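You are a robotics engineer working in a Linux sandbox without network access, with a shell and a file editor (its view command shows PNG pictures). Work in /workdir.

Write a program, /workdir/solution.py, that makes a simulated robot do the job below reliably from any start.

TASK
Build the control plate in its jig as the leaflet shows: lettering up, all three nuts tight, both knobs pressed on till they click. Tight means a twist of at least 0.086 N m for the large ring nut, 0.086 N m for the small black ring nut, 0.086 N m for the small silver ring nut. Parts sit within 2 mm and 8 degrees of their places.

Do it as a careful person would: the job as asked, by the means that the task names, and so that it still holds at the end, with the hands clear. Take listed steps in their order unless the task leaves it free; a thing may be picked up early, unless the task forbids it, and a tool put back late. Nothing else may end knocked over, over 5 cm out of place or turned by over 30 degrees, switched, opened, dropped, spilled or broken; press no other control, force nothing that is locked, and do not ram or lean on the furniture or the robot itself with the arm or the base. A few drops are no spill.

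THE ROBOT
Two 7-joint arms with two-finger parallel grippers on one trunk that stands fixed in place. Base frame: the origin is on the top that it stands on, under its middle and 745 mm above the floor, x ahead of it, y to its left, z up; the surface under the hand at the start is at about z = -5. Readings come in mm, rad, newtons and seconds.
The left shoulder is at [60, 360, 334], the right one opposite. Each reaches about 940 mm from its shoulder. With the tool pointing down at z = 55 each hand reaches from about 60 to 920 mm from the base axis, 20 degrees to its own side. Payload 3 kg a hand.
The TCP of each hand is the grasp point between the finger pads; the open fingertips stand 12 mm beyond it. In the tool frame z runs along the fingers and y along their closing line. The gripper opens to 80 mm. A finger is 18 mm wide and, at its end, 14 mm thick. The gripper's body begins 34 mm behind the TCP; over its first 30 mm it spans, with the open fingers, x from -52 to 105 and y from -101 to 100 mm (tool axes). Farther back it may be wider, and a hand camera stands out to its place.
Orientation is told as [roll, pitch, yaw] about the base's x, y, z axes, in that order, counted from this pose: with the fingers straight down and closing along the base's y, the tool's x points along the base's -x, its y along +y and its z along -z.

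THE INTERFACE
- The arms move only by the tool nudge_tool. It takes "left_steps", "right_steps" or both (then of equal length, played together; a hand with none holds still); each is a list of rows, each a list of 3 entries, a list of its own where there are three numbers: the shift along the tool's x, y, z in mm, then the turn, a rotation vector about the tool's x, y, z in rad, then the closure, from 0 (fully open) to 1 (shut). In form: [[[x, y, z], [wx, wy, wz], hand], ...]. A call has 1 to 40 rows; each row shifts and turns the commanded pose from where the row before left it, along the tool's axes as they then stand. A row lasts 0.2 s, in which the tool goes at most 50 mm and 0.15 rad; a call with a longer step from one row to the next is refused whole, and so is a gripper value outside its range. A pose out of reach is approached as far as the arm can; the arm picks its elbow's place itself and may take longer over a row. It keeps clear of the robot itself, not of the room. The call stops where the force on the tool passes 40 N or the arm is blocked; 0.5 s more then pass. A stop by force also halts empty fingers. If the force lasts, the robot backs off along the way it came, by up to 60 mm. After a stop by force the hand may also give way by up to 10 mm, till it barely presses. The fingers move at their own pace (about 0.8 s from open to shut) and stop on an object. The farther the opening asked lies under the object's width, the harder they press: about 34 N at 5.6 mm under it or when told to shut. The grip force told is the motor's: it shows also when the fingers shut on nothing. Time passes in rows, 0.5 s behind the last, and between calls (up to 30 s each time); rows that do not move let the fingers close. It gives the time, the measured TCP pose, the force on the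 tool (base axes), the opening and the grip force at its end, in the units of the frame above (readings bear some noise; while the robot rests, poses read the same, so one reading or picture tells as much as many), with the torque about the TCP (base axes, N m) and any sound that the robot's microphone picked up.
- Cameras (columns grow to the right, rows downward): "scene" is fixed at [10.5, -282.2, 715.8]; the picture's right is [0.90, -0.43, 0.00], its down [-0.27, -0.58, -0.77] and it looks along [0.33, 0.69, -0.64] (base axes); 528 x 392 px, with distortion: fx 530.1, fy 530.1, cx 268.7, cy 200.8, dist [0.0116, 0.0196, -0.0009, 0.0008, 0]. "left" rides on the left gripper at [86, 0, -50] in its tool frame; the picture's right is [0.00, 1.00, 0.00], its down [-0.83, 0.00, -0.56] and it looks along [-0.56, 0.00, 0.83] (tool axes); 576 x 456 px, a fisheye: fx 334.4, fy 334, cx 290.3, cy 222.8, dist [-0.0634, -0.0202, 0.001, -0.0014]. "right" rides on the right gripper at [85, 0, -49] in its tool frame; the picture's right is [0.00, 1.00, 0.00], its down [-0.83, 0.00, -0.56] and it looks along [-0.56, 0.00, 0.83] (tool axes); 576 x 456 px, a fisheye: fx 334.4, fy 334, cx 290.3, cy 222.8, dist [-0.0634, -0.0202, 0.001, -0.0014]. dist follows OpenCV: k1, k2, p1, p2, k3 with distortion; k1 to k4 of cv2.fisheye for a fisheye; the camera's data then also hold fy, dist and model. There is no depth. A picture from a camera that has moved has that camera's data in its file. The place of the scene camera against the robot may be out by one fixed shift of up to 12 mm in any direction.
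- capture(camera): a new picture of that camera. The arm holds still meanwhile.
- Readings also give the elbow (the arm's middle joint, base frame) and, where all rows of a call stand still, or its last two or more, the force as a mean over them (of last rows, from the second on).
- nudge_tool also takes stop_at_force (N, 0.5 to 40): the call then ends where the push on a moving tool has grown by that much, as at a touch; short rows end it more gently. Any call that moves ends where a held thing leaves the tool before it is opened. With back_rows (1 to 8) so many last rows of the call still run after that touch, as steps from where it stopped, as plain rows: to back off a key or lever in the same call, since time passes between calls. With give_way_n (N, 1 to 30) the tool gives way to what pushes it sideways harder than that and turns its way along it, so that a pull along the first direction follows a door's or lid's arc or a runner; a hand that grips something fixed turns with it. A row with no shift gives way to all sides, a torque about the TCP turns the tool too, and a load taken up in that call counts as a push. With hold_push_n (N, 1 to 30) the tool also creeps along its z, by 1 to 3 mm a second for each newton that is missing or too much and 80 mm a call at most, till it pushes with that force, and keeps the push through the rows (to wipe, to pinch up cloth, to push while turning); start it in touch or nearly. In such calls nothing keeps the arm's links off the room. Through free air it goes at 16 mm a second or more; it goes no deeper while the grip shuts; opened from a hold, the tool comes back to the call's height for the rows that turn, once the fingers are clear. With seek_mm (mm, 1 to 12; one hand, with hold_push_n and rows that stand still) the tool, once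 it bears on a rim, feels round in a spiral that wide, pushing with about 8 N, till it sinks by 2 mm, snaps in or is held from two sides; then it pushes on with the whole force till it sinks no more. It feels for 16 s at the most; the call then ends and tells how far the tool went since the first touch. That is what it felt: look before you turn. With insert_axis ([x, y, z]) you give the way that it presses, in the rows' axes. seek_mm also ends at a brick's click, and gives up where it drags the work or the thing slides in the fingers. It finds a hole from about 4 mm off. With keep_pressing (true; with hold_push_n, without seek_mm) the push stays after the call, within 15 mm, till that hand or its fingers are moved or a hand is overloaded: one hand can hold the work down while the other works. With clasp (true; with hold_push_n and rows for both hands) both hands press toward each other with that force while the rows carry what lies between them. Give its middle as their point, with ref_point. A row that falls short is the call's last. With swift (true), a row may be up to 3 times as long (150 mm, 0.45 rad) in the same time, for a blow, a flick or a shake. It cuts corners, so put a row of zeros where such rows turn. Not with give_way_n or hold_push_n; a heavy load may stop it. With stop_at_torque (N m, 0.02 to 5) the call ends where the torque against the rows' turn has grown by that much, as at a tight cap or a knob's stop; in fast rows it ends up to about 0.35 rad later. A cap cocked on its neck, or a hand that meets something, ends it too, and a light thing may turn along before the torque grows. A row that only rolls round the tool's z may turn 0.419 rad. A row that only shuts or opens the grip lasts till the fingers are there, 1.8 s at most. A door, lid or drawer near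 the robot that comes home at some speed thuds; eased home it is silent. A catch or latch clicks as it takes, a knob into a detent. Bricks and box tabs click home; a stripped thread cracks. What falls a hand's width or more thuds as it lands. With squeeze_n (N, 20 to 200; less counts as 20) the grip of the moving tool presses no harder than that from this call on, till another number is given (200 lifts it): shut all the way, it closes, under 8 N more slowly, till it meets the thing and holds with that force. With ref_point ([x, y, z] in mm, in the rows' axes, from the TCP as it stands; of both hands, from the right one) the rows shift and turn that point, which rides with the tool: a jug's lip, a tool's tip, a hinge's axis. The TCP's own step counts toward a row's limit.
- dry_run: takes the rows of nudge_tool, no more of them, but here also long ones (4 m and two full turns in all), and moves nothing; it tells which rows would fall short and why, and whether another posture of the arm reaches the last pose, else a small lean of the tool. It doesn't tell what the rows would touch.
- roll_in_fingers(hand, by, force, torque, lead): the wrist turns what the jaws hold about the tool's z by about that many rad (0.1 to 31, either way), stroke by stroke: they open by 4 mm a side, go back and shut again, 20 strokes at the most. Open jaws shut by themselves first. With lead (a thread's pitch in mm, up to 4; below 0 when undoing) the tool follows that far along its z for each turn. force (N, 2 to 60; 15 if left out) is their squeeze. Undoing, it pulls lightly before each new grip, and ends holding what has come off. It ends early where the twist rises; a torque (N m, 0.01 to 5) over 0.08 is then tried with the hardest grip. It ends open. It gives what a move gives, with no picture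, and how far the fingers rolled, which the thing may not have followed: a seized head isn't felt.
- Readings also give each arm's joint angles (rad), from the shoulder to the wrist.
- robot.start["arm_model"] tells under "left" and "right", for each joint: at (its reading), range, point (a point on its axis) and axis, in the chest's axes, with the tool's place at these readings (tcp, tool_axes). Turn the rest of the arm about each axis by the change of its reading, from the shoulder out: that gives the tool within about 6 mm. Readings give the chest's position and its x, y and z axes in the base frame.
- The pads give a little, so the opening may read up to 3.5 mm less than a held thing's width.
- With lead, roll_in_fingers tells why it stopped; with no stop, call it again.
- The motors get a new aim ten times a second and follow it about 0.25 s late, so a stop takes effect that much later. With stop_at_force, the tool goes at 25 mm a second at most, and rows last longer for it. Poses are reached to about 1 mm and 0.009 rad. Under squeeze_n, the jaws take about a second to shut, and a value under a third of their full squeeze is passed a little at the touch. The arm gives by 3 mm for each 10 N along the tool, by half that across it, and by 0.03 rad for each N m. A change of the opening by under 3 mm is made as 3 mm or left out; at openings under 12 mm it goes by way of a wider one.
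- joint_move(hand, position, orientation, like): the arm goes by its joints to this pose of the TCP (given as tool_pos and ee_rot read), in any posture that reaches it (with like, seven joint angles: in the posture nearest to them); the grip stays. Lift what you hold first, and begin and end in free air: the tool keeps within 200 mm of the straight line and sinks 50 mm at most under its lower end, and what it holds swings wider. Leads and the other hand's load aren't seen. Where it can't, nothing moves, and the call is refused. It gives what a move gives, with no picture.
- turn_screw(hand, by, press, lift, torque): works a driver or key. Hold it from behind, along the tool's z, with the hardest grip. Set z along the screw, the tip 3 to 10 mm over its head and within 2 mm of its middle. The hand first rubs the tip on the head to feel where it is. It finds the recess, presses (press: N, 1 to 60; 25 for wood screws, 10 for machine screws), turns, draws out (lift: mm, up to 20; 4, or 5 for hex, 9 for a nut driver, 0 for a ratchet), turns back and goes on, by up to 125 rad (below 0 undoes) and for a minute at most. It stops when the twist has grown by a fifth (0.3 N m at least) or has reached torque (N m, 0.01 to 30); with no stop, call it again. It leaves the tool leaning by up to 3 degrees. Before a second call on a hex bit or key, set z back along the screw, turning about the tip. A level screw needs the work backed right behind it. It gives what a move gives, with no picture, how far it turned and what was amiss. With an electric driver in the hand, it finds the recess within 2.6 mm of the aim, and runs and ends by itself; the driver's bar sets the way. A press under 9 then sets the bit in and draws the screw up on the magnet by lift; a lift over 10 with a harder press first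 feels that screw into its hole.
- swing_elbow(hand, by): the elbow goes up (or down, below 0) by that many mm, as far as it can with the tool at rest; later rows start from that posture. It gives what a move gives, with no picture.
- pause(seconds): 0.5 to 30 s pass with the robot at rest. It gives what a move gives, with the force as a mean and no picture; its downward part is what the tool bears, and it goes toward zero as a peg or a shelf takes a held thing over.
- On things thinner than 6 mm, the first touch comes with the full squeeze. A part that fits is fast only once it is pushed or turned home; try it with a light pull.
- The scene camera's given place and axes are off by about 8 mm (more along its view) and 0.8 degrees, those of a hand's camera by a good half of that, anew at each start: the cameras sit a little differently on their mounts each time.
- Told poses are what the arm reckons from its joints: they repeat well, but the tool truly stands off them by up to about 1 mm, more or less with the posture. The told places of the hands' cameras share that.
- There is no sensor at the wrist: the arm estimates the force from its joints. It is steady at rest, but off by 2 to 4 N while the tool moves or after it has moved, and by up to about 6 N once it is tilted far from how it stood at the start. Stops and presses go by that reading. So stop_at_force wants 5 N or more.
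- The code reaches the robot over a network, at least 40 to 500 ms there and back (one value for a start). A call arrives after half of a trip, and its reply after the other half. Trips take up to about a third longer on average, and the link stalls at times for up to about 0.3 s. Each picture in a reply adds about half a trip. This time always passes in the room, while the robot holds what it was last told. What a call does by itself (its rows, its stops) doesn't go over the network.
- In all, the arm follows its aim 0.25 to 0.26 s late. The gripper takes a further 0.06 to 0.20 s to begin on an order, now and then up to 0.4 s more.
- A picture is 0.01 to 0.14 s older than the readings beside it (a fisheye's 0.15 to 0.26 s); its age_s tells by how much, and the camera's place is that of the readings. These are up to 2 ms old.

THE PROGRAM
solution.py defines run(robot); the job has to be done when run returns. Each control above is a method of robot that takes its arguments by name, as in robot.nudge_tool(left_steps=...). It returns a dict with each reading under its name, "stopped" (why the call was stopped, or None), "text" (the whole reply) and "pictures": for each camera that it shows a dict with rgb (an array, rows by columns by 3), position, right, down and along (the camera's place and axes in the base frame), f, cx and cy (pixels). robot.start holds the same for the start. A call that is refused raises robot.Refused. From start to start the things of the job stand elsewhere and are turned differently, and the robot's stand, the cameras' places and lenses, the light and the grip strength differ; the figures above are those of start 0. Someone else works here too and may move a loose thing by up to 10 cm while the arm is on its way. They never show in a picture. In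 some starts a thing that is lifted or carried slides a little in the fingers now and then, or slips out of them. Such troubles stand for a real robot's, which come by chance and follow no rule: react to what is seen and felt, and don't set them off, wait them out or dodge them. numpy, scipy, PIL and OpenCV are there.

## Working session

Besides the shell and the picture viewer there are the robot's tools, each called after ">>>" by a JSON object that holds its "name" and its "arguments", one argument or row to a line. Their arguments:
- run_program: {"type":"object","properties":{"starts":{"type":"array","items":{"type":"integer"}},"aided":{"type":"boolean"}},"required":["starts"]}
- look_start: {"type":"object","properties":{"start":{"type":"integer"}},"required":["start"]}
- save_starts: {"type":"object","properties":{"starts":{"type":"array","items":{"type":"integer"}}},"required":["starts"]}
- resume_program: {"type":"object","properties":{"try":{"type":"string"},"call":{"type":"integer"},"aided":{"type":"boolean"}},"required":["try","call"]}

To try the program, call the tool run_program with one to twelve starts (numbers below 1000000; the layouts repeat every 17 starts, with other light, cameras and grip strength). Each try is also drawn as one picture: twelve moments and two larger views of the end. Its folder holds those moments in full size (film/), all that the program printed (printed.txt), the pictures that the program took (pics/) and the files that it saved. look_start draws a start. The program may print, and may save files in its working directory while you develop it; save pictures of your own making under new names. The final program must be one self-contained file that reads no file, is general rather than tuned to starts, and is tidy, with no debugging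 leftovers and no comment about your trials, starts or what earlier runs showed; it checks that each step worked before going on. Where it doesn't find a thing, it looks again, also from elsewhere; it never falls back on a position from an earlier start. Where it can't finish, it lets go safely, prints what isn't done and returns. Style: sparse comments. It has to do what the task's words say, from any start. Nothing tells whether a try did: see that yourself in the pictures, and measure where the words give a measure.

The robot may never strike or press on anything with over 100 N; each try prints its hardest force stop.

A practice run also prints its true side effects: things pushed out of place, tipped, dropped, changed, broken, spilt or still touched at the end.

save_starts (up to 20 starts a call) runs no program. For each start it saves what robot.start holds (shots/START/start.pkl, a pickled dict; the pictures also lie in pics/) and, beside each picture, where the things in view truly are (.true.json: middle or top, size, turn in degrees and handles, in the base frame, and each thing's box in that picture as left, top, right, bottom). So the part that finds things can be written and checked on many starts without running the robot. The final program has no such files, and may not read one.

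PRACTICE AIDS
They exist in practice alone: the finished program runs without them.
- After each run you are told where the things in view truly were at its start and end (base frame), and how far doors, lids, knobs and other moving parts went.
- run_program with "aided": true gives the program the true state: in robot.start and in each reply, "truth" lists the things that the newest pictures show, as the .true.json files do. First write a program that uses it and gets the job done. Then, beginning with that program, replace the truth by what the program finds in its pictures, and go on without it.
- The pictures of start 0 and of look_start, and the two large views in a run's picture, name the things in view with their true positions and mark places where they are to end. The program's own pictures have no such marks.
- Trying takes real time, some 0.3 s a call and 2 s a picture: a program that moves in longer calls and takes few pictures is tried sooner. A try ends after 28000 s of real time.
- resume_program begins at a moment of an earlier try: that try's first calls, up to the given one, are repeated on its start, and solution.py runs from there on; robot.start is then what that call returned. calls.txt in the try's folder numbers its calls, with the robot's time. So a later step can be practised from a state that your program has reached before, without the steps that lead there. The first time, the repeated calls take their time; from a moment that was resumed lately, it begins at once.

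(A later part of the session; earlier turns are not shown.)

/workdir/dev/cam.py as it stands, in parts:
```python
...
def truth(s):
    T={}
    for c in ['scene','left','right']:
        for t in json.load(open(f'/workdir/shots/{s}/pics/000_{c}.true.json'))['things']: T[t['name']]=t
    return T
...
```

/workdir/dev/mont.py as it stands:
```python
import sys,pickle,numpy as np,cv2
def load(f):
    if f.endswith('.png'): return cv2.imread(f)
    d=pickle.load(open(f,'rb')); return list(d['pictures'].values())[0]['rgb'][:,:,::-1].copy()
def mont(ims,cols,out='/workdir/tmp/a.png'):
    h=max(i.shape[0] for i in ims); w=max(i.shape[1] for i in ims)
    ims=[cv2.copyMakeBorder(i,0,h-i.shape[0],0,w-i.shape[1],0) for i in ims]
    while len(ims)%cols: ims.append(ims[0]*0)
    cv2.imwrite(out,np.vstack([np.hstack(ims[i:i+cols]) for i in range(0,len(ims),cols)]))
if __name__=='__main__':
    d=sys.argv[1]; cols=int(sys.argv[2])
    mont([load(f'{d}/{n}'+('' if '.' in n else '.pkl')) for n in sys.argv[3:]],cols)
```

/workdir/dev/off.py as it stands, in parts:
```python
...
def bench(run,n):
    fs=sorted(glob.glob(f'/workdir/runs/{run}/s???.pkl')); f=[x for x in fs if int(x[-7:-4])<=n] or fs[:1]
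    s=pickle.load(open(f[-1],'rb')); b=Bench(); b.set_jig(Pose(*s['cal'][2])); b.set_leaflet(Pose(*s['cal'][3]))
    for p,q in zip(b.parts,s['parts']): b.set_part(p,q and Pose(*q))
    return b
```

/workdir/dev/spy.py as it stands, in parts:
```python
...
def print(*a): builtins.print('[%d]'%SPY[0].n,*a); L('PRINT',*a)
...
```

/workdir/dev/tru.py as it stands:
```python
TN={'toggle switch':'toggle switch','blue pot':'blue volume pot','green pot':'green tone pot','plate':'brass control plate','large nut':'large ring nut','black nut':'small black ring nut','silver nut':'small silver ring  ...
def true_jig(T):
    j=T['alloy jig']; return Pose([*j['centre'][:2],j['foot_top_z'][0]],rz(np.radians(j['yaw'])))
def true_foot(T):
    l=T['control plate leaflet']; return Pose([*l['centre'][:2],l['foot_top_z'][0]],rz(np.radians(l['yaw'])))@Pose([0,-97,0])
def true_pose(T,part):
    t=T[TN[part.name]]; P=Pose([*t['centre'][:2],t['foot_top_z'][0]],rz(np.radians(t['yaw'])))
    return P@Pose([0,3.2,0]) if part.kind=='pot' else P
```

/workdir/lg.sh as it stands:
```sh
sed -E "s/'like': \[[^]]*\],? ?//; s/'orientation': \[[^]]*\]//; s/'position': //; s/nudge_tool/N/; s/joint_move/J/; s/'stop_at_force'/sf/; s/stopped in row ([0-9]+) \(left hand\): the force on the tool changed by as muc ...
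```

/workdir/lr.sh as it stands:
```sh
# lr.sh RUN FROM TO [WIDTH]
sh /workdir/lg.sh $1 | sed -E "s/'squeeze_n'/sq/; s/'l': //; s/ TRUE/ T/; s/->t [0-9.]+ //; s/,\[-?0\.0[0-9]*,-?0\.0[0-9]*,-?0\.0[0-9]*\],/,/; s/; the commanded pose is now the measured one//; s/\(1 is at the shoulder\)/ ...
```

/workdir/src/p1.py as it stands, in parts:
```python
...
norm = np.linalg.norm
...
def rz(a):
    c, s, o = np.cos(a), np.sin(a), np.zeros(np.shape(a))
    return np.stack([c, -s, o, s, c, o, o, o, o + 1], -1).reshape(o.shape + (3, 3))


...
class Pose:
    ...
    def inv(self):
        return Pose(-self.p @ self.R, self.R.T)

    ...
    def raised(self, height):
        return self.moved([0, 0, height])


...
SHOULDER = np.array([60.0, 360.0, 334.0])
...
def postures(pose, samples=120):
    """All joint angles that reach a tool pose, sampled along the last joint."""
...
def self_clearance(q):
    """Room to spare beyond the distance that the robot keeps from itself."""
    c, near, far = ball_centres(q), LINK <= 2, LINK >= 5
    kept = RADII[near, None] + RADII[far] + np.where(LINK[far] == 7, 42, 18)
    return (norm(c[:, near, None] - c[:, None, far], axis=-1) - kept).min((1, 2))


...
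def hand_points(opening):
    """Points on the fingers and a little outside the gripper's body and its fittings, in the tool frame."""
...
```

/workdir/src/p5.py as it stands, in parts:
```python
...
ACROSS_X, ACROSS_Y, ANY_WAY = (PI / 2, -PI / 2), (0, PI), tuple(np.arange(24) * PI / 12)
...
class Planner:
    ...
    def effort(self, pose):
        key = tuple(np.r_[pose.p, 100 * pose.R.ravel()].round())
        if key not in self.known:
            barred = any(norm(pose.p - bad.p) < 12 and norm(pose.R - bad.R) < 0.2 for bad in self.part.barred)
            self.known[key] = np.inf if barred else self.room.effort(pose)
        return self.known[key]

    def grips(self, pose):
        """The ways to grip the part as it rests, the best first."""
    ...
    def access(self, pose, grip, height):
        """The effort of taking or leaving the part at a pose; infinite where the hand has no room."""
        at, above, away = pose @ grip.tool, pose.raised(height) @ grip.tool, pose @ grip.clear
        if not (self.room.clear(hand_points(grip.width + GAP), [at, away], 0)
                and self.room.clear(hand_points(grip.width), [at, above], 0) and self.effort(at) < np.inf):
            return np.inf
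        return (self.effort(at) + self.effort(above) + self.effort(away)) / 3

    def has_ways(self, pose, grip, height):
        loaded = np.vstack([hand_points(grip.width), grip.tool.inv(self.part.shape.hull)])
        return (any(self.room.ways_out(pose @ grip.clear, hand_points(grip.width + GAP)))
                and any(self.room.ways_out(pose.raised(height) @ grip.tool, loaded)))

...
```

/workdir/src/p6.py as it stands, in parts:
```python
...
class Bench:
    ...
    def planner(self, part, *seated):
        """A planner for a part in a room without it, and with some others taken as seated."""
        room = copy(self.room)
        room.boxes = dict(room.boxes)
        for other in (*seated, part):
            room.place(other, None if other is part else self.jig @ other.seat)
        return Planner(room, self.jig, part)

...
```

```bash
cd /workdir && sh lg.sh 027_start25 | grep -E "PLAN|PRINT|BUILT" | head -16; sh lr.sh 027_start25 325 386 300 | head -80
```

```text
   ## PLAN blue pot cost 14.5 w 6.0 [ 2. -3. 47.] (130 447 41 y27 l63) (262 602 56 y-57 l63) False [-240.    0.    0.] tilt 0
   ## PRINT Trying again: the blue pot is out of reach that way.
   ## PLAN toggle switch cost 5.1 w 13.0 [ 1. -0. 28.] (210 606 36 y93 l-10) (271 416 46 y93 l-10) True [-52.   0.  10.] tilt 0
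   ## BUILT toggle switch TRUE [270.0,417.0,45.0] y-87.0 t0 [19.0,72.0]
   ## PLAN blue pot cost 17.8 w 6.0 [ 2. -1. 47.] (129 448 42 y49 l60) (262 602 56 y-57 l60) False [-240.    0.    0.] tilt 0
   ## PLAN blue pot cost 4.8 w 7.8 [ 0.  0. 38.] (261 604 47 y108 l-0) (273 365 56 y48 l-0) True [ 0.  0. 10.] tilt 0
   ## BUILT blue pot TRUE [270.0,365.0,41.0] y-86.0 t0 [19.0,64.0]
   ## PLAN green pot cost 2.9 w 17.6 [ 0.  0. 28.] (345 384 37 y-92 l-0) (276 313 46 y-177 l-0) True [52.  0. 10.] tilt 0
   ## BUILT green pot TRUE [272.0,313.0,41.0] y-87.0 t0 [19.0,64.0]
   ## PLAN plate cost 4.3 w 35.8 [10.  0.  7.] (314 556 22 y93 l-0) (274 355 50 y93 l-0) True [ 0.  0. 35.] tilt 0
   ## PRINT Trying again: the arm finds no way to [274. 355. 100.].
   ## PLAN plate cost 4.4 w 35.8 [-10.   0.   7.] (311 576 23 y93 l-0) (273 375 50 y93 l-0) True [ 0.  0. 35.] tilt 0
   ## BUILT plate TRUE [272.0,365.0,45.0] y-87.0 t0 [44.0,46.0]
   ## PLAN large nut cost 8.1 w 18.3 [ 0.  0. 13.] (236 223 28 y-177 l-0) (270 417 58 y-162 l0) True [-52.   0.  37.] tilt 0
   ## BUILT large nut TRUE [270.0,416.0,49.0] y-83.0 t0 [46.0,52.0]
   ## PLAN black nut cost -0.4 w 14.3 [ 0.  0. 13.] (238 171 28 y-57 l0) (286 125 21 y-54 l0) False [240.  -0.   0.] tilt 0
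326 N {sf: 15,(5,[0.2,0.1,-20.0],0.64)} p [270.3,416.0,80.4] [0.007,0.011,0.751] F [-0.5,0.2,-0.4] T -0.13 w 28.5 0.0 q [-1.37,0.34,1.38,2.87,2.13,-0.39,-1.41] head pan,tilt: [0.592,0.92]
329 N {sf: 15,(6,[0.2,0.1,-20.4],0.64)} p [271.2,416.3,100.3] [0.007,0.011,0.751] F [-0.4,-0.1,-0.6] T -0.18 w 28.5 0.1 q [-1.55,0.34,1.54,2.84,2.28,-0.45,-1.59] head pan,tilt: [0.592,0.92]
330 J {[276.631,442.679,103.895],} p [276.4,443.1,103.8] [-0.007,-0.016,1.873] F [-0.4,-1.8,0.1] T 0.01 w 28.5 0.1 q [-1.61,0.3,1.5,2.8,2.33,-0.44,-0.63] head pan,tilt: [0.592,0.92]
331 J {[269.714,416.42,100.343],} p [269.7,416.4,100.5] [-0.004,0.0,-2.098] F [-0.8,0.3,0.3] T -0.08 w 28.5 0.0 q [-1.37,0.15,1.26,2.78,2.71,-0.35,1.34] head pan,tilt: [0.592,0.92]
333 N {sf: 15,(5,[0.0,0.0,17.1],0.64)} p [269.8,416.2,83.4] [-0.002,-0.003,-2.089] F [-0.1,-1.0,2.2] T -0.06 w 28.5 0.1 q [-1.14,0.2,1.08,2.79,2.54,-0.3,1.55] head pan,tilt: [0.592,0.92]
   ## jig [0.5,-1.1,0.8,-0.0,-0.0,-0.2] 0.87
   ## over_seat large nut score 0.83 proud 0.8
   ## seen large nut c334 0.83 [269.6 416.2  46.6] yaw -87.2 tilt 0.5 T [270.0,417.0,49.0] y8.0 t0 [46.0,52.0]
336 N {sf: 15,(1,[-0.2,-0.0,3.2],0.64)} p [270.0,416.2,80.3] [-0.002,-0.002,-2.091] F [-0.2,-1.0,1.2] T -0.05 w 28.5 0.1 q [-1.1,0.2,1.04,2.8,2.52,-0.3,1.59] head pan,tilt: [0.592,0.92]
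337 N {sf: 7,(17,[-0.1,-0.1,20.1],0.64)} p [269.8,416.0,59.9] [0.0,0.002,-2.095] F [0.5,-1.0,0.2] T 0.01 w 28.5 0.1 q [-0.8,0.22,0.8,2.83,2.32,-0.22,1.84] head pan,tilt: [0.592,0.92]
338 roll_in_fingers {'by': 10.735,'force': 15,'torque': 0.12,'lead': 0.75} p [270.3,416.2,59.9] [-0.005,0.002,-2.915] F [0.7,0.6,-0.2] T 0.02 w 29.1 0.1 q [-0.93,0.24,0.98,2.88,2.11,-0.24,1.27] head pan,tilt: [0.592,0.92] fingers rolled: 1.553 strokes: 3 stopped: the twist at the wrist rose to the t
339 roll_in_fingers {'by': 1.5,'force': 15,'torque': 0.12,'lead': 0.75} p [270.6,416.6,59.8] [-0.007,0.0,2.901] F [-0.3,-0.8,0.7] T -0.07 w 29.4 0.2 q [-1.02,0.26,1.08,2.91,1.99,-0.26,0.95] head pan,tilt: [0.592,0.92] fingers rolled: 0.209 strokes: 2 stopped: the twist at the wrist rose to the torqu
341 N {sf: 15,(5,[0.0,-0.1,-20.0],0.63)} p [270.4,416.0,79.6] [-0.007,0.0,2.901] F [-0.3,-0.1,-0.7] T -0.19 w 29.4 0.1 q [-1.32,0.28,1.34,2.87,2.18,-0.34,0.7] head pan,tilt: [0.592,0.92]
   ## jig [-0.1,-0.9,0.3,0.0,-0.0,-0.3] 0.94
   ## over_seat large nut score 0.62 proud 0.7
   ## seen large nut c342 0.62 [269.8 416.8  46.1] yaw -87.3 tilt 0.3 T [270.0,416.0,49.0] y-83.0 t0 [46.0,52.0]
   ## BUILT large nut T [270.0,416.0,49.0] y-83.0 t0 [46.0,52.0]
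   ## PLAN black nut cost -0.4 w 14.3 [ 0.  0. 13.] (238 171 28 y-57 l0) (286 125 21 y-54 l0) False [240.  -0.   0.] tilt 0
345 N {sf: 15,(6,[0.0,-0.1,-20.8],0.63)} p [270.2,416.1,100.5] [-0.007,0.0,2.899] F [0.3,-0.6,0.0] T -0.13 w 29.4 0.2 q [-1.58,0.3,1.57,2.85,2.3,-0.42,0.55] head pan,tilt: [0.592,0.92]
346 J {[238.483,170.754,100.343],} p [238.7,170.7,100.5] [0.005,0.003,-0.998] F [0.3,0.8,1.0] T -0.11 w 29.4 0.1 q [-0.23,0.33,1.25,2.69,2.37,-0.47,-2.42] head pan,tilt: [0.592,0.92]
348 N {sf: 15,(14,[0.0,-0.1,52.1],0.63)} p [238.7,170.9,48.6] [-0.007,0.004,-0.988] F [0.5,-0.6,1.0] T -0.08 w 29.4 0.0 q [0.18,0.38,0.88,2.74,2.06,-0.32,-2.06] head pan,tilt: [0.592,0.92]
   ## seen black nut c349 0.84 [239.  170.2  15.8] yaw -87.0 tilt 0.0 T [239.0,171.0,19.0] y-87.0 t0 [16.0,22.0]
351 N {sf: 7,(17,[-0.8,0.1,19.7],0.63)} p [238.3,170.7,28.0] [-0.004,0.0,-0.995] F [-0.1,-0.2,1.3] T -0.16 w 29.4 0.0 q [0.49,0.36,0.6,2.78,1.87,-0.21,-1.8] head pan,tilt: [0.592,0.92]
352 N {sq: 25,(2,[0,0,0],[0,0,0],1.0)} p [238.3,170.6,28.2] [-0.002,-0.002,-0.995] F [-0.1,0.0,1.7] T -0.16 w 13.9 21.3 q [0.49,0.36,0.6,2.78,1.87,-0.21,-1.8] head pan,tilt: [0.592,0.92]
354 N {sf: 15,(4,[-0.0,-0.0,-14.0],1.0)} p [238.5,170.9,42.1] [0.0,-0.001,-0.995] F [-1.5,0.0,0.5] T -0.06 w 13.9 21.0 q [0.27,0.37,0.8,2.76,1.98,-0.29,-1.96] head pan,tilt: [0.592,0.92]
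356 N {sf: 15,(9,[-31.7,7.1,-7.0],1.0)} p [261.3,148.3,49.5] [0.002,-0.004,-0.972] F [-0.7,-0.1,-0.4] T 0.02 w 13.9 20.6 q [0.13,0.46,0.9,2.64,2.05,-0.41,-2.09] head pan,tilt: [0.592,0.92]
358 N {sf: 15,(9,[-32.0,6.5,0.2],1.0)} p [285.5,125.6,49.4] [0.0,-0.001,-0.937] F [-0.6,-0.4,-0.2] T -0.07 w 13.9 21.0 q [0.12,0.55,0.88,2.51,2.1,-0.49,-2.17] head pan,tilt: [0.592,0.92]
360 N {sf: 15,(5,[0.1,0.1,18.5],1.0)} p [286.1,125.8,31.2] [0.002,-0.001,-0.937] F [0.1,-1.5,0.6] T -0.13 w 13.9 20.6 q [0.2,0.57,0.8,2.51,2.02,-0.45,-2.08] head pan,tilt: [0.592,0.92]
   ## in hand black nut [-0.1,0.0,-0.1,0.0,-0.0,-0.0] [np.float64(0.95),np.float64(0.96),np.float64(0.96),np.float64(0.98)] T [286.0,126.0,22.0] y-85.0 t0 [19.0,25.0]
363 N {sf: 15,(1,[0.1,-0.1,2.0],1.0)} p [285.6,125.4,28.9] [-0.005,-0.002,-0.944] F [0.5,-0.8,0.7] T -0.12 w 13.9 20.6 q [0.2,0.58,0.8,2.51,2.01,-0.44,-2.08] head pan,tilt: [0.592,0.92]
365 N {sf: 6,(10,[0.2,0.1,11.0],1.0)} p [285.7,125.3,21.3] [-0.003,-0.002,-0.944] F [-0.4,-0.9,1.6] T -0.15 w 13.9 20.4 q [0.24,0.59,0.76,2.51,1.98,-0.43,-2.04] head pan,tilt: [0.592,0.92] TOUCH 10
   ## put black nut [0.5,0.0,0.4,-0.0,-0.0,-0.1]
366 N {sq: 200,(2,[0,0,0],[0,0,0],0.66)} p [285.8,125.4,21.4] [-0.003,-0.002,-0.944] F [-0.1,-0.8,1.2] T -0.07 w 26.9 0.2 q [0.24,0.59,0.76,2.51,1.98,-0.43,-2.04] head pan,tilt: [0.592,0.92]
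368 N {sf: 15,(5,[-0.0,0.0,-20.0],0.66)} p [285.8,125.8,42.0] [-0.003,-0.002,-0.944] F [0.1,-0.1,-1.3] T -0.1 w 26.9 0.1 q [0.14,0.56,0.86,2.51,2.06,-0.48,-2.14] head pan,tilt: [0.592,0.92]
   ## seen black nut c369 0.8 [285.9 124.5   8.9] yaw -84.0 tilt 0.0 T [286.0,125.0,12.0] y-85.0 t0 [9.0,15.0]
   ## PLAN black nut cost -1.2 w 14.3 [ 0.  0. 13.] (286 124 22 y-84 l-0) (286 125 21 y-81 l-0) False [240.  -0.   0.] tilt 0
372 N {sf: 15,(15,[-0.1,-0.2,-58.8],0.66)} p [285.3,125.7,99.6] [-0.003,-0.002,-0.944] F [-0.1,1.2,-0.7] T -0.02 w 26.9 0.1 q [-0.08,0.47,1.07,2.48,2.32,-0.58,-2.41] head pan,tilt: [0.592,0.92]
373 J {[285.908,124.472,100.367],} p [286.1,124.5,100.3] [-0.002,0.0,-1.466] F [-1.3,-0.6,-1.1] T -0.07 w 26.9 0.0 q [0.06,0.4,0.91,2.45,2.49,-0.53,-3.1] head pan,tilt: [0.592,0.92]
375 N {sf: 15,(15,[0.0,-0.0,58.5],0.66)} p [286.1,124.6,41.5] [-0.002,0.0,-1.466] F [-0.2,-0.6,1.1] T -0.06 w 26.9 0.1 q [0.3,0.51,0.69,2.46,2.27,-0.41,-2.86] head pan,tilt: [0.592,0.92]
   ## seen black nut c376 0.85 [285.5 124.4   8.9] yaw -84.0 tilt 0.1 T [286.0,125.0,12.0] y-85.0 t0 [9.0,15.0]
378 N {sf: 7,(20,[-0.0,-0.4,23.3],0.66)} p [285.7,124.4,21.1] [-0.002,0.0,-1.464] F [0.4,-0.7,1.4] T -0.12 w 26.9 0.1 q [0.39,0.54,0.6,2.46,2.19,-0.36,-2.77] head pan,tilt: [0.592,0.92] TOUCH 20
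379 N {(1,[0.0,-0.0,-0.3],0.66)} p [285.8,124.4,21.1] [-0.002,0.0,-1.464] F [0.3,-0.5,0.9] T -0.12 w 26.9 0.0 q [0.39,0.54,0.6,2.46,2.19,-0.36,-2.77] head pan,tilt: [0.592,0.92]
380 N {sq: 25,(2,[0,0,0],[0,0,0],1.0)} p [285.9,124.4,21.1] [0.0,0.0,-1.466] F [0.2,-0.8,0.3] T -0.11 w 13.8 22.6 q [0.39,0.54,0.6,2.46,2.19,-0.36,-2.77] head pan,tilt: [0.592,0.92]
382 N {sf: 15,(4,[-0.0,-0.0,-14.0],1.0)} p [286.3,124.4,35.5] [0.0,0.0,-1.464] F [0.4,-0.8,-0.8] T -0.08 w 13.8 22.5 q [0.32,0.52,0.67,2.46,2.23,-0.4,-2.82] head pan,tilt: [0.592,0.92]
384 N {sf: 15,(2,[-0.0,-0.0,-7.0],1.0)} p [285.9,124.3,42.3] [-0.002,0.0,-1.464] F [-0.5,-0.5,0.0] T -0.07 w 13.8 22.7 q [0.28,0.51,0.7,2.47,2.25,-0.42,-2.84] head pan,tilt: [0.592,0.92]
386 N {sf: 15,(1,[0.8,0.1,0.0],1.0)} p [285.8,124.3,42.4] [0.0,0.0,-1.416] F [-1.0,-0.6,-0.3] T -0.13 w 13.8 23.0 q [0.29,0.51,0.7,2.46,2.26,-0.42,-2.8] head pan,tilt: [0.592,0.92]
```

```bash
cd /workdir && cat dev/off.py dev/t8.py dev/tplan.py dev/nat.py dev/blk.py dev/ed.py dev/front.py dev/resume.py
```

```text
import pickle,glob,sys,re,os,time
sys.path.insert(0,'/workdir/dev')
from mont import mont
for f in sorted(glob.glob('/workdir/src/p*.py')): exec(compile(open(f).read(),f,'exec'))
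np.set_printoptions(precision=3,suppress=True,linewidth=200)
def ld(run,n): return pickle.load(open(f'/workdir/runs/{run}/c{n:03d}.pkl','rb'))
def caps(run): return sorted(int(f[-7:-4]) for f in glob.glob(f'/workdir/runs/{run}/c???.pkl'))
def campose(p): return Pose(p['position'],Rotation.from_matrix(np.array([p['right'],p['down'],p['along']]).T).as_matrix())
def told_mount(run):
    M=[told_pose(d,'left').inv@campose(d['pictures']['left']) for d in (ld(run,n) for n in caps(run)[:20]) if 'left' in d['pictures']]
    return Pose(np.mean([m.p for m in M],0),Rotation.from_matrix([m.R for m in M]).mean().as_matrix()),M
def draw(view,items,crop=None,k=3,gamma=.7):
    """items: list of point arrays in camera frame"""
    uvs=[view.pixels(p) for p in items]
    if crop is None:
        a=np.vstack(uvs); lo=np.maximum(a.min(0)-15,0).astype(int); hi=np.minimum(a.max(0)+15,[576,456]).astype(int)
    else: lo,hi=np.array(crop[:2]),np.array(crop[2:])
    im=view.rgb[lo[1]:hi[1],lo[0]:hi[0],::-1]; im=(255*np.clip(im/255.,0,1)**gamma).astype('uint8')
    if k>20: k=k/max(im.shape[:2])
    im=cv2.resize(im,None,fx=k,fy=k,interpolation=cv2.INTER_CUBIC)
    for uv,c in zip(uvs,[(255,0,255),(255,255,0),(0,0,255),(0,255,0)]*5):
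        for u in (uv-lo+.5)*k-.5: cv2.circle(im,(int(round(u[0])),int(round(u[1]))),1,c,-1)
    return im
def views(run,ns):
    M,_=told_mount(run); x=pickle.load(open('/workdir/tmp/ba.pkl','rb'))[run]; m=M.moved(x[:3],x[3:6])
    out=[]
    for n in ns:
        d=ld(run,n); p=d['pictures']['left']; out.append(View(p,campose(p)@M.inv,m,d['left_opening']))
    return out
def tpose(run,name,n=3):
    t={t['name']:t for t in ld(run,n)['truth']}[name]
    return Pose([*t['centre'][:2],t['foot_top_z'][0]],rz(np.radians(t['yaw'])))
def plane(view,pose,u,v,ur,vr,k=12,gamma=.55,o=(0,0,0)):
    U=np.arange(ur[0],ur[1],1/k); V=np.arange(vr[1],vr[0],-1/k)
    P=U[None,:,None]*np.array(u)+V[:,None,None]*np.array(v)+o
    im=view.sample(view.project(pose(P)))[:,:,::-1]; im=np.ascontiguousarray((255*np.clip(im/255,0,1)**gamma).astype('uint8'))
    for a in range(int(np.ceil(ur[0]/5))*5,ur[1],5):
        cv2.putText(im,str(a),(int((a-ur[0])*k),12),0,.4,(255,255,0))
        for b in range(int(np.ceil(vr[0]/5))*5,vr[1],5): cv2.drawMarker(im,(int((a-ur[0])*k),int((vr[1]-b)*k)),(255,0,255),0,5)
    for b in range(int(np.ceil(vr[0]/5))*5,vr[1],5): cv2.putText(im,str(b),(0,int((vr[1]-b)*k)),0,.4,(255,255,0))
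    return im
_views=views
def views(run,ns):
    f=f'/workdir/runs/{run}/cal.pkl'
    if not os.path.exists(f): return _views(run,ns)
    M,m=[Pose(*a) for a in pickle.load(open(f,'rb'))[:2]]; out=[]
    for n in ns:
        d=ld(run,n); p=d['pictures']['left']; out.append(View(p,campose(p)@M.inv,m,d['left_opening']))
    return out
def jigof(run): return Pose(*pickle.load(open(f'/workdir/runs/{run}/cal.pkl','rb'))[2])
def raw(run,n,crop=(0,0,576,456),k=1,gamma=.7):
    im=list(ld(run,n)['pictures'].values())[0]['rgb'][crop[1]:crop[3],crop[0]:crop[2],::-1]
    return cv2.resize((255*(im/255.)**gamma).astype('uint8'),None,fx=k,fy=k,interpolation=cv2.INTER_CUBIC)
def events(run): return pickle.load(open(f'/workdir/runs/{run}/ev.pkl','rb'))
PARTS={p.name:p for p in kit()}
def overlay(view,shape,pose,k=450,pad=15):
    seen=view.camera.inv@pose; pts=seen(visible(shape)(view,seen)[0])
    a=view.pixels(pts); lo=np.maximum(a.min(0)-pad,0).astype(int); hi=np.minimum(a.max(0)+pad,[576,456]).astype(int)
    return draw(view,[pts],crop=[*lo,*hi],k=k)
def bench(run,n):
    fs=sorted(glob.glob(f'/workdir/runs/{run}/s???.pkl')); f=[x for x in fs if int(x[-7:-4])<=n] or fs[:1]
    s=pickle.load(open(f[-1],'rb')); b=Bench(); b.set_jig(Pose(*s['cal'][2])); b.set_leaflet(Pose(*s['cal'][3]))
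    for p,q in zip(b.parts,s['parts']): b.set_part(p,q and Pose(*q))
    return b
import sys; sys.path.insert(0,'/workdir/dev')
from tplan import *
def setup(s):
    T=truth(s); b=Bench(); J=true_jig(T); b.set_jig(J); b.set_leaflet(true_foot(T))
    for p in b.parts:
        P=J@p.home if p.home else true_pose(T,p)
        if p.kind=='pot': P.p[2]=J.p[2]-(14 if P.p[2]<J.p[2]-7 else 0)
        b.set_part(p,P)
    return b
if __name__=='__main__':
    b=setup(8); b.set_part(b.parts[0],b.jig@b.parts[0].seat); p=b.parts[1]; pose=p.pose; print(pose.p,np.degrees(pose.yaw),b.jig.inv(pose.p),b.jig.p); b.set_part(p,None); P=Planner(b.room,b.jig,p)
    rows=[]
    for g in P.grips(pose):
        at=pose@g.tool; q=postures(at)
        if len(q): rows.append((self_clearance(q).max().round(1),g.width,desc(at),b.room.distance(at(hand_points(g.width+GAP))).min().round(1),P.access(pose,g,LIFT),g))
    for r in sorted(rows,key=first,reverse=True)[:14]: print(*r[:5],P.has_ways(pose,r[5],LIFT))
import sys; sys.path.insert(0,'/workdir/dev')
from off import *
from cam import truth
exec(open('/workdir/dev/tru.py').read())
def desc(P):
    R=P.R; lean=np.degrees(np.arctan2(R[2,0],-R[2,2])); yaw=np.degrees(np.arctan2(-R[0,1],R[1,1])); return '(%4.0f %4.0f %3.0f y%4.0f l%3.0f)'%(*P.p,yaw,lean)
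if __name__=='__main__':
  for s in map(int,sys.argv[1:]):
    T=truth(s); b=Bench(); J=true_jig(T); b.set_jig(J); b.set_leaflet(true_foot(T))
    for p in b.parts:
        P=J@p.home if p.home else true_pose(T,p)
        if p.kind=='pot':
            P.p[2]=J.p[2]-(14 if P.p[2]<J.p[2]-7 else 0)
            if T[TN[p.name]]['tilt']>45: P=Pose([*T[TN[p.name]]['centre'][:2],P.p[2]],rz(.05 if s==5 else .3))@p.rest(ry(PI/2)@rz(0 if s==5 else PI))
        b.set_part(p,P)
    print('== layout',s)
    for p in b.parts[1:3]:
        t0=time.time(); bar=b.gets_barred(p); print('barred',p.name,bar,round(time.time()-t0,1))
        if bar:
            t=b.planner(p).plan(p.pose,to_seat=False); print('STAGE early',t and (t.cost,t.grip.width,desc(p.pose@t.grip.tool),desc(J@t.goal@t.grip.tool),t.goal.p),round(time.time()-t0,1)); b.set_part(p,J@t.goal)
    for p in b.parts:
        for k in range(4):
            t0=time.time(); t=b.planner(p).plan(p.pose)
            if t is None: print(p.name,'NO PLAN',round(time.time()-t0,1)); b.set_part(p,J@p.seat); break
            G=J@t.goal@t.grip.tool
            print('%-13s %4.1fs cost %5.1f w %4.1f'%(p.name,time.time()-t0,t.cost,t.grip.width),t.grip.tool.p.round(0),desc(p.pose@t.grip.tool),desc(G),'' if t.final else 'STAGE %s'%t.goal.p.round(),'own %.0f %.0f'%tuple(self_clearance(postures(X)).max() for X in (p.pose@t.grip.tool,G.raised(t.height))),('stroke %.1f'%Planner(b.room,J,p).stroke(G)[0]) if p.kind=='nut' else '')
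            b.set_part(p,J@t.goal)
            if t.final: break
exec(open('/workdir/dev/off.py').read())
D=[]
for f in sorted(glob.glob('runs/02[367]*/log.txt')):
    prev=None
    for l in open(f):
        m=re.search(r" q (\[[^]]*\])",l)
        if not m: continue
        q=np.array(eval(m.group(1)))
        if 'nudge_tool' in l and prev is not None and np.abs(q-prev).max()>0.05:
            n=int(re.search(r"'l': \((\d+)",l).group(1)); D.append((prev,q,n,f[5:16],l.split()[0]))
        prev=q
A=np.array([d[0] for d in D]);B=np.array([d[1] for d in D]); N=np.array([d[2] for d in D]); print(len(D))
def jac(q):
    R, P = link_frames(q)
    axes = np.stack([R[:, i + 1, :, 1] if i % 2 else -R[:, i + 1, :, 2] for i in range(7)], 1)
    return np.concatenate([np.cross(axes, P[:, 7:] - P[:, [0, 0, 0, 3, 5, 5, 7]]) / 300, axes], 2).transpose(0,2,1),R[:,7],P[:,7]
def sim(W,steps=15):
    q=A.copy(); _,Rb,Pb=jac(B)
    for k in list(range(steps,0,-1))+[1]:
        J,R,P=jac(q); e=np.c_[(Pb-P)/300,rotvec(Rb@R.transpose(0,2,1))]/k
        q=q+W*np.einsum('nij,nj->ni',np.linalg.pinv(J*W),e)
    return q
lim=np.minimum(np.minimum(B-LIMITS[0],LIMITS[1]-B).min(1),np.minimum(A-LIMITS[0],LIMITS[1]-A).min(1))>0.03
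if __name__=='__main__':
    q=sim(np.ones(7)); e=np.abs(q-B).max(1); print(np.percentile(e[lim],[50,75,90,97,99]),np.percentile(e[~lim],[50,75,90,97]))
    for i in np.argsort(-e*lim)[:25]: print(D[i][2:],A[i],B[i],(B-q)[i].round(2),self_clearance(np.array([q[i],B[i]])).round())
exec(open('/workdir/dev/off.py').read())
near,far=np.flatnonzero(LINK<=2),np.flatnonzero(LINK>=5)
def pairs(q):
    c=ball_centres(q); kept = RADII[near, None] + RADII[far] + np.where(LINK[far] == 7, 42, 18)
    return norm(c[:, near, None] - c[:, None, far], axis=-1) - kept
ok=[];bad=[]
for f in sorted(glob.glob('runs/0*/log.txt')):
    seen=set()
    for l in open(f):
        m=re.search(r" q (\[[^]]*\])",l)
        if not m: continue
        q=np.array(eval(m.group(1)))
        if "robot's body" in l:
            key=tuple((q*2).round())
            if key in seen: continue
            seen.add(key); D=pairs(q[None])[0]; i,j=np.unravel_index(D.argmin(),D.shape)
            print(f[5:16],l.split()[:2],'BLOCK' if 'blocked' in l else 'short',q,'%.1f'%D.min(),BALLS[near[i]].astype(int),BALLS[far[j]].astype(int),'hand %.0f'%D[:,LINK[far]==7].min())
        else: ok.append(q)
ok=np.array(ok); D=pairs(ok).min(1)
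for j in range(len(far)): print(BALLS[far[j]].astype(int),np.sort(D[:,j])[[0,1,2,5,10,20,50,100]].round())
def sub(f,a,b,c=1):
    f=f if '/' in f else '/workdir/src/%s.py'%f
    s=open(f).read(); assert a in s,(f,a); open(f,'w').write(s.replace(a,b) if c==0 else s.replace(a,b,c))
def between(f,a,b,new):
    f=f if '/' in f else '/workdir/src/%s.py'%f
    s=open(f).read(); i=s.index(a); j=s.index(b,i) if b else len(s); open(f,'w').write(s[:i]+new+s[j:])
_b=Job.persist
Job.persist=lambda job,step,part: _b(job,step,part) if job.parts.index(part)<4 else None

def resume(run,n,built,proud=None):
    s=pickle.load(open('/workdir/runs/%s/s%03d.pkl'%(run,n),'rb'))
    def survey(job):
        job.eye.told_mount,job.eye.mount,jig,foot=[Pose(*a) for a in s['cal']]
        job.eye.gain=s.get('gain',job.eye.gain); job.set_jig(jig); job.set_leaflet(foot)
        for i,(p,q) in enumerate(zip(job.parts,s['parts'])): job.set_part(p,q and Pose(*q)); p.proud=0 if i<built else proud if i==built else None
    Job.survey=survey; b=Job.persist
    Job.persist=lambda job,step,part: None if job.parts.index(part)<built else b(job,step,part)
```

```bash
cd /workdir && cat > tmp/t1.py <<'E'
exec(open('/workdir/dev/off.py').read())
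from cam import truth
exec(open('/workdir/dev/tru.py').read())
for s in range(17):
    T=truth(s); J=true_jig(T); print(s,J.p,round(np.degrees(J.yaw)),[round(norm((J([x,0,0])-SHOULDER)[:2])) for x in (-52,0,52)],[round(norm((J([x,0,0])-SHOULDER*[1,-1,1])[:2])) for x in (-52,0,52)])
b=bench('027_start25',344); print(b.jig.p)
p=b.parts[5]; P=b.planner(p)
g=[g for g in P.grips(p.pose) if g.tool.R[2,2]<-0.999][0]
for yaw in ANY_WAY:
    goal=b.jig@p.seat@Pose(R=rz(yaw)); h=p.entry+7-p.seat.p[2]
    out=[]
    for X in (goal@g.tool,goal.raised(h)@g.tool,goal@g.clear):
        q=postures(X); out.append((round(X.p[2]),len(q),self_clearance(q).max().round(1) if len(q) else None,round(P.effort(X),1)))
    print(round(np.degrees(yaw)),out,P.access(goal,g,h),P.has_ways(goal,g,h))
E
python3 tmp/t1.py
```

```text
0 [308. 375.   9.] -94 [260, 248, 247] [826, 776, 726]
1 [270. 341.  11.] -87 [210, 211, 224] [781, 732, 683]
2 [294. 208.  14.] -91 [255, 279, 310] [663, 614, 566]
3 [297. 281.   4.] -93 [241, 250, 268] [733, 683, 634]
4 [296. 434.  10.] -91 [268, 247, 236] [879, 828, 778]
5 [242. 381.   9.] -83 [190, 183, 191] [812, 763, 715]
6 [302. 449.   6.] -88 [278, 258, 247] [894, 844, 795]
7 [254. 387.  12.] -87 [207, 196, 198] [822, 772, 722]
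8 [273. 365.   8.] -87 [218, 213, 221] [805, 756, 707]
9 [290. 265.  10.] -91 [235, 249, 272] [715, 666, 617]
10 [308. 232.   8.] -90 [259, 279, 306] [690, 642, 594]
11 [298. 416.   4.] -91 [262, 244, 237] [862, 812, 762]
12 [299. 408.   7.] -91 [260, 244, 238] [854, 804, 755]
13 [304. 260.  14.] -87 [246, 264, 290] [714, 666, 619]
14 [271. 308.  11.] -90 [211, 217, 235] [750, 701, 651]
15 [265. 371.  14.] -90 [214, 205, 209] [809, 759, 709]
16 [336. 207.   7.] -96 [299, 316, 339] [680, 631, 582]
[273.224 364.873   8.343]
0 [(58, 83, np.float64(6.4), np.float64(4.4)), (83, 72, np.float64(9.3), np.float64(3.8)), (78, 76, np.float64(8.4), np.float64(3.9))] inf True
15 [(58, 92, np.float64(10.9), np.float64(3.7)), (83, 78, np.float64(13.7), np.float64(3.2)), (78, 82, np.float64(12.8), np.float64(3.3))] inf True
30 [(58, 102, np.float64(21.7), np.float64(2.4)), (83, 92, np.float64(24.4), np.float64(2.1)), (78, 96, np.float64(23.5), np.float64(2.1))] inf True
45 [(58, 105, np.float64(34.7), np.float64(1.6)), (83, 96, np.float64(37.4), np.float64(1.8)), (78, 100, np.float64(36.5), np.float64(1.5))] inf True
60 [(58, 101, np.float64(15.0), np.float64(3.1)), (83, 90, np.float64(18.0), np.float64(2.7)), (78, 94, np.float64(17.0), np.float64(2.8))] inf True
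75 [(58, 92, np.float64(1.5), np.float64(5.6)), (83, 76, np.float64(4.8), np.float64(4.6)), (78, 80, np.float64(3.7), np.float64(4.7))] inf True
90 [(58, 82, np.float64(-2.6), np.float64(8.8)), (83, 74, np.float64(0.8), np.float64(5.9)), (78, 78, np.float64(-0.3), np.float64(6.7))] inf True
105 [(58, 80, np.float64(3.9), np.float64(4.8)), (83, 72, np.float64(7.1), np.float64(4.2)), (78, 74, np.float64(6.1), np.float64(4.3))] inf True
120 [(58, 80, np.float64(19.1), np.float64(2.6)), (83, 78, np.float64(22.0), np.float64(2.3)), (78, 80, np.float64(21.1), np.float64(2.3))] inf True
135 [(58, 86, np.float64(33.3), np.float64(1.6)), (83, 86, np.float64(35.8), np.float64(1.8)), (78, 88, np.float64(35.0), np.float64(1.5))] inf True
150 [(58, 96, np.float64(18.7), np.float64(2.7)), (83, 98, np.float64(21.5), np.float64(2.3)), (78, 100, np.float64(20.6), np.float64(2.4))] inf True
165 [(58, 106, np.float64(9.2), np.float64(3.9)), (83, 98, np.float64(12.1), np.float64(3.4)), (78, 102, np.float64(11.1), np.float64(3.5))] inf True
180 [(58, 104, np.float64(6.4), np.float64(4.4)), (83, 98, np.float64(9.3), np.float64(3.8)), (78, 102, np.float64(8.4), np.float64(3.9))] inf True
195 [(58, 106, np.float64(10.9), np.float64(3.7)), (83, 98, np.float64(13.7), np.float64(3.2)), (78, 102, np.float64(12.8), np.float64(3.3))] inf True
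210 [(58, 107, np.float64(21.7), np.float64(2.4)), (83, 98, np.float64(24.4), np.float64(2.1)), (78, 102, np.float64(23.5), np.float64(2.1))] inf True
225 [(58, 104, np.float64(37.2), np.float64(1.5)), (83, 98, np.float64(39.6), np.float64(1.8)), (78, 102, np.float64(38.8), np.float64(1.5))] inf True
240 [(58, 106, np.float64(55.1), np.float64(1.5)), (83, 98, np.float64(56.6), np.float64(1.8)), (78, 100, np.float64(56.6), np.float64(1.5))] inf True
255 [(58, 104, np.float64(54.4), np.float64(1.5)), (83, 100, np.float64(55.1), np.float64(1.8)), (78, 104, np.float64(55.5), np.float64(1.5))] inf True
270 [(58, 106, np.float64(53.3), np.float64(1.5)), (83, 96, np.float64(53.4), np.float64(1.8)), (78, 100, np.float64(54.4), np.float64(1.5))] inf True
285 [(58, 104, np.float64(55.0), np.float64(1.5)), (83, 98, np.float64(55.4), np.float64(1.8)), (78, 102, np.float64(56.1), np.float64(1.5))] inf True
300 [(58, 94, np.float64(50.8), np.float64(1.5)), (83, 96, np.float64(53.1), np.float64(1.8)), (78, 98, np.float64(52.3), np.float64(1.5))] inf True
315 [(58, 82, np.float64(33.3), np.float64(1.6)), (83, 86, np.float64(35.8), np.float64(1.8)), (78, 88, np.float64(35.0), np.float64(1.5))] inf True
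330 [(58, 80, np.float64(18.7), np.float64(2.7)), (83, 74, np.float64(21.5), np.float64(2.3)), (78, 76, np.float64(20.6), np.float64(2.4))] inf True
345 [(58, 81, np.float64(9.2), np.float64(3.9)), (83, 74, np.float64(12.1), np.float64(3.4)), (78, 78, np.float64(11.1), np.float64(3.5))] inf True
```

```bash
cd /workdir && cat > tmp/t1.py <<'E'
exec(open('/workdir/dev/off.py').read())
b=bench('027_start25',344); print(b.jig.p)
p=b.parts[5]; P=b.planner(p)
g=[g for g in P.grips(p.pose) if g.tool.R[2,2]<-0.999][0]
goal=b.jig@p.seat
pts=(goal@g.tool)(hand_points(g.width))
for k,(c,a,h) in P.room.boxes.items():
    d=np.abs((pts-c)@a)-h; dd=(norm(np.maximum(d,0),axis=-1)+np.minimum(d.max(-1),0)).min()
    if dd<3: print(k,dd,c,h)
for q in b.parts: print(q.name,b.jig.inv(q.pose.p))
E
python3 tmp/t1.py; sh lg.sh 027_start25 | grep -E "plate|## jig" | head -40
```

```text
[273.224 364.873   8.343]
('blue pot', 'body') 1.8153549995103333 [271.067 364.991  31.913] [ 9.  10.8 12.3]
('plate', 'body') -0.2641958021946539 [272.499 365.925  45.097] [78.    17.88   1.005]
toggle switch [-53.017  -0.687  10.456]
blue pot [-0.209 -0.029 11.273]
green pot [51.22  -0.897 11.444]
plate [-1.085 -0.681 35.749]
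large nut [-52.066  -0.622  37.773]
black nut [192. -45.   7.]
silver nut [244. -45.   7.]
black knob [170.  40.   7.]
cream knob [226.  40.   7.]
   ## jig [-0.6,-0.3,0.5,-0.0,0.0,0.0] 0.89
   ## jig [-1.0,-0.5,0.3,0.0,0.0,0.2] 0.92
   ## jig [-0.3,0.0,0.6,0.0,0.0,0.2] 0.87
   ## jig [-0.4,-0.2,0.4,0.0,0.0,0.2] 0.88
   ## jig [-0.6,-0.9,0.6,-0.0,0.0,0.1] 0.86
   ## jig [-0.5,-1.0,0.6,-0.0,0.0,0.1] 0.86
   ## PLAN plate cost 4.3 w 35.8 [10.  0.  7.] (314 556 22 y93 l-0) (274 355 50 y93 l-0) True [ 0.  0. 35.] tilt 0
   ## seen plate c188 0.88 [312.1 566.9  16. ] yaw -87.0 tilt 0.0 TRUE [312.0,567.0,17.0] y-87.0 t0 [16.0,18.0]
   ## seen plate c224 0.81 [311.9 566.4  15.6] yaw -87.1 tilt 0.1 TRUE [313.0,566.0,17.0] y-87.0 t0 [16.0,18.0]
   ## PLAN plate cost 4.4 w 35.8 [-10.   0.   7.] (311 576 23 y93 l-0) (273 375 50 y93 l-0) True [ 0.  0. 35.] tilt 0
   ## seen plate c230 0.89 [313.2 566.9  16.2] yaw -87.1 tilt 0.1 TRUE [313.0,566.0,17.0] y-87.0 t0 [16.0,18.0]
   ## in hand plate [-0.6,0.0,-0.2,0.0,0.0,0.0] [np.float64(0.8),np.float64(0.36),np.float64(0.38),np.float64(0.28)] TRUE [274.0,364.0,80.0] y-87.0 t0 [78.0,81.0]
   ## jig [-0.8,-0.5,0.2,-0.0,0.0,0.2] 0.92
   ## put plate [0.1,-0.2,0.8,0.1,0.1,-0.1]
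   ## jig [-1.1,-0.4,0.3,-0.0,0.0,0.1] 0.87
   ## over_seat plate score 0.87 proud 0.7
   ## seen plate c259 0.87 [272.5 365.9  44.1] yaw -87.0 tilt 0.7 TRUE [272.0,365.0,45.0] y-87.0 t0 [44.0,46.0]
   ## BUILT plate TRUE [272.0,365.0,45.0] y-87.0 t0 [44.0,46.0]
   ## jig [-0.4,-1.1,0.8,-0.0,0.0,-0.0] 0.92
   ## jig [-0.2,-0.4,0.5,0.0,0.0,0.0] 0.84
   ## jig [0.0,-1.3,0.6,0.0,-0.0,-0.1] 0.91
   ## jig [0.3,-0.9,0.5,0.0,-0.0,-0.1] 0.94
   ## jig [0.5,-1.1,0.8,-0.0,-0.0,-0.2] 0.87
   ## jig [-0.1,-0.9,0.3,0.0,-0.0,-0.3] 0.94
```

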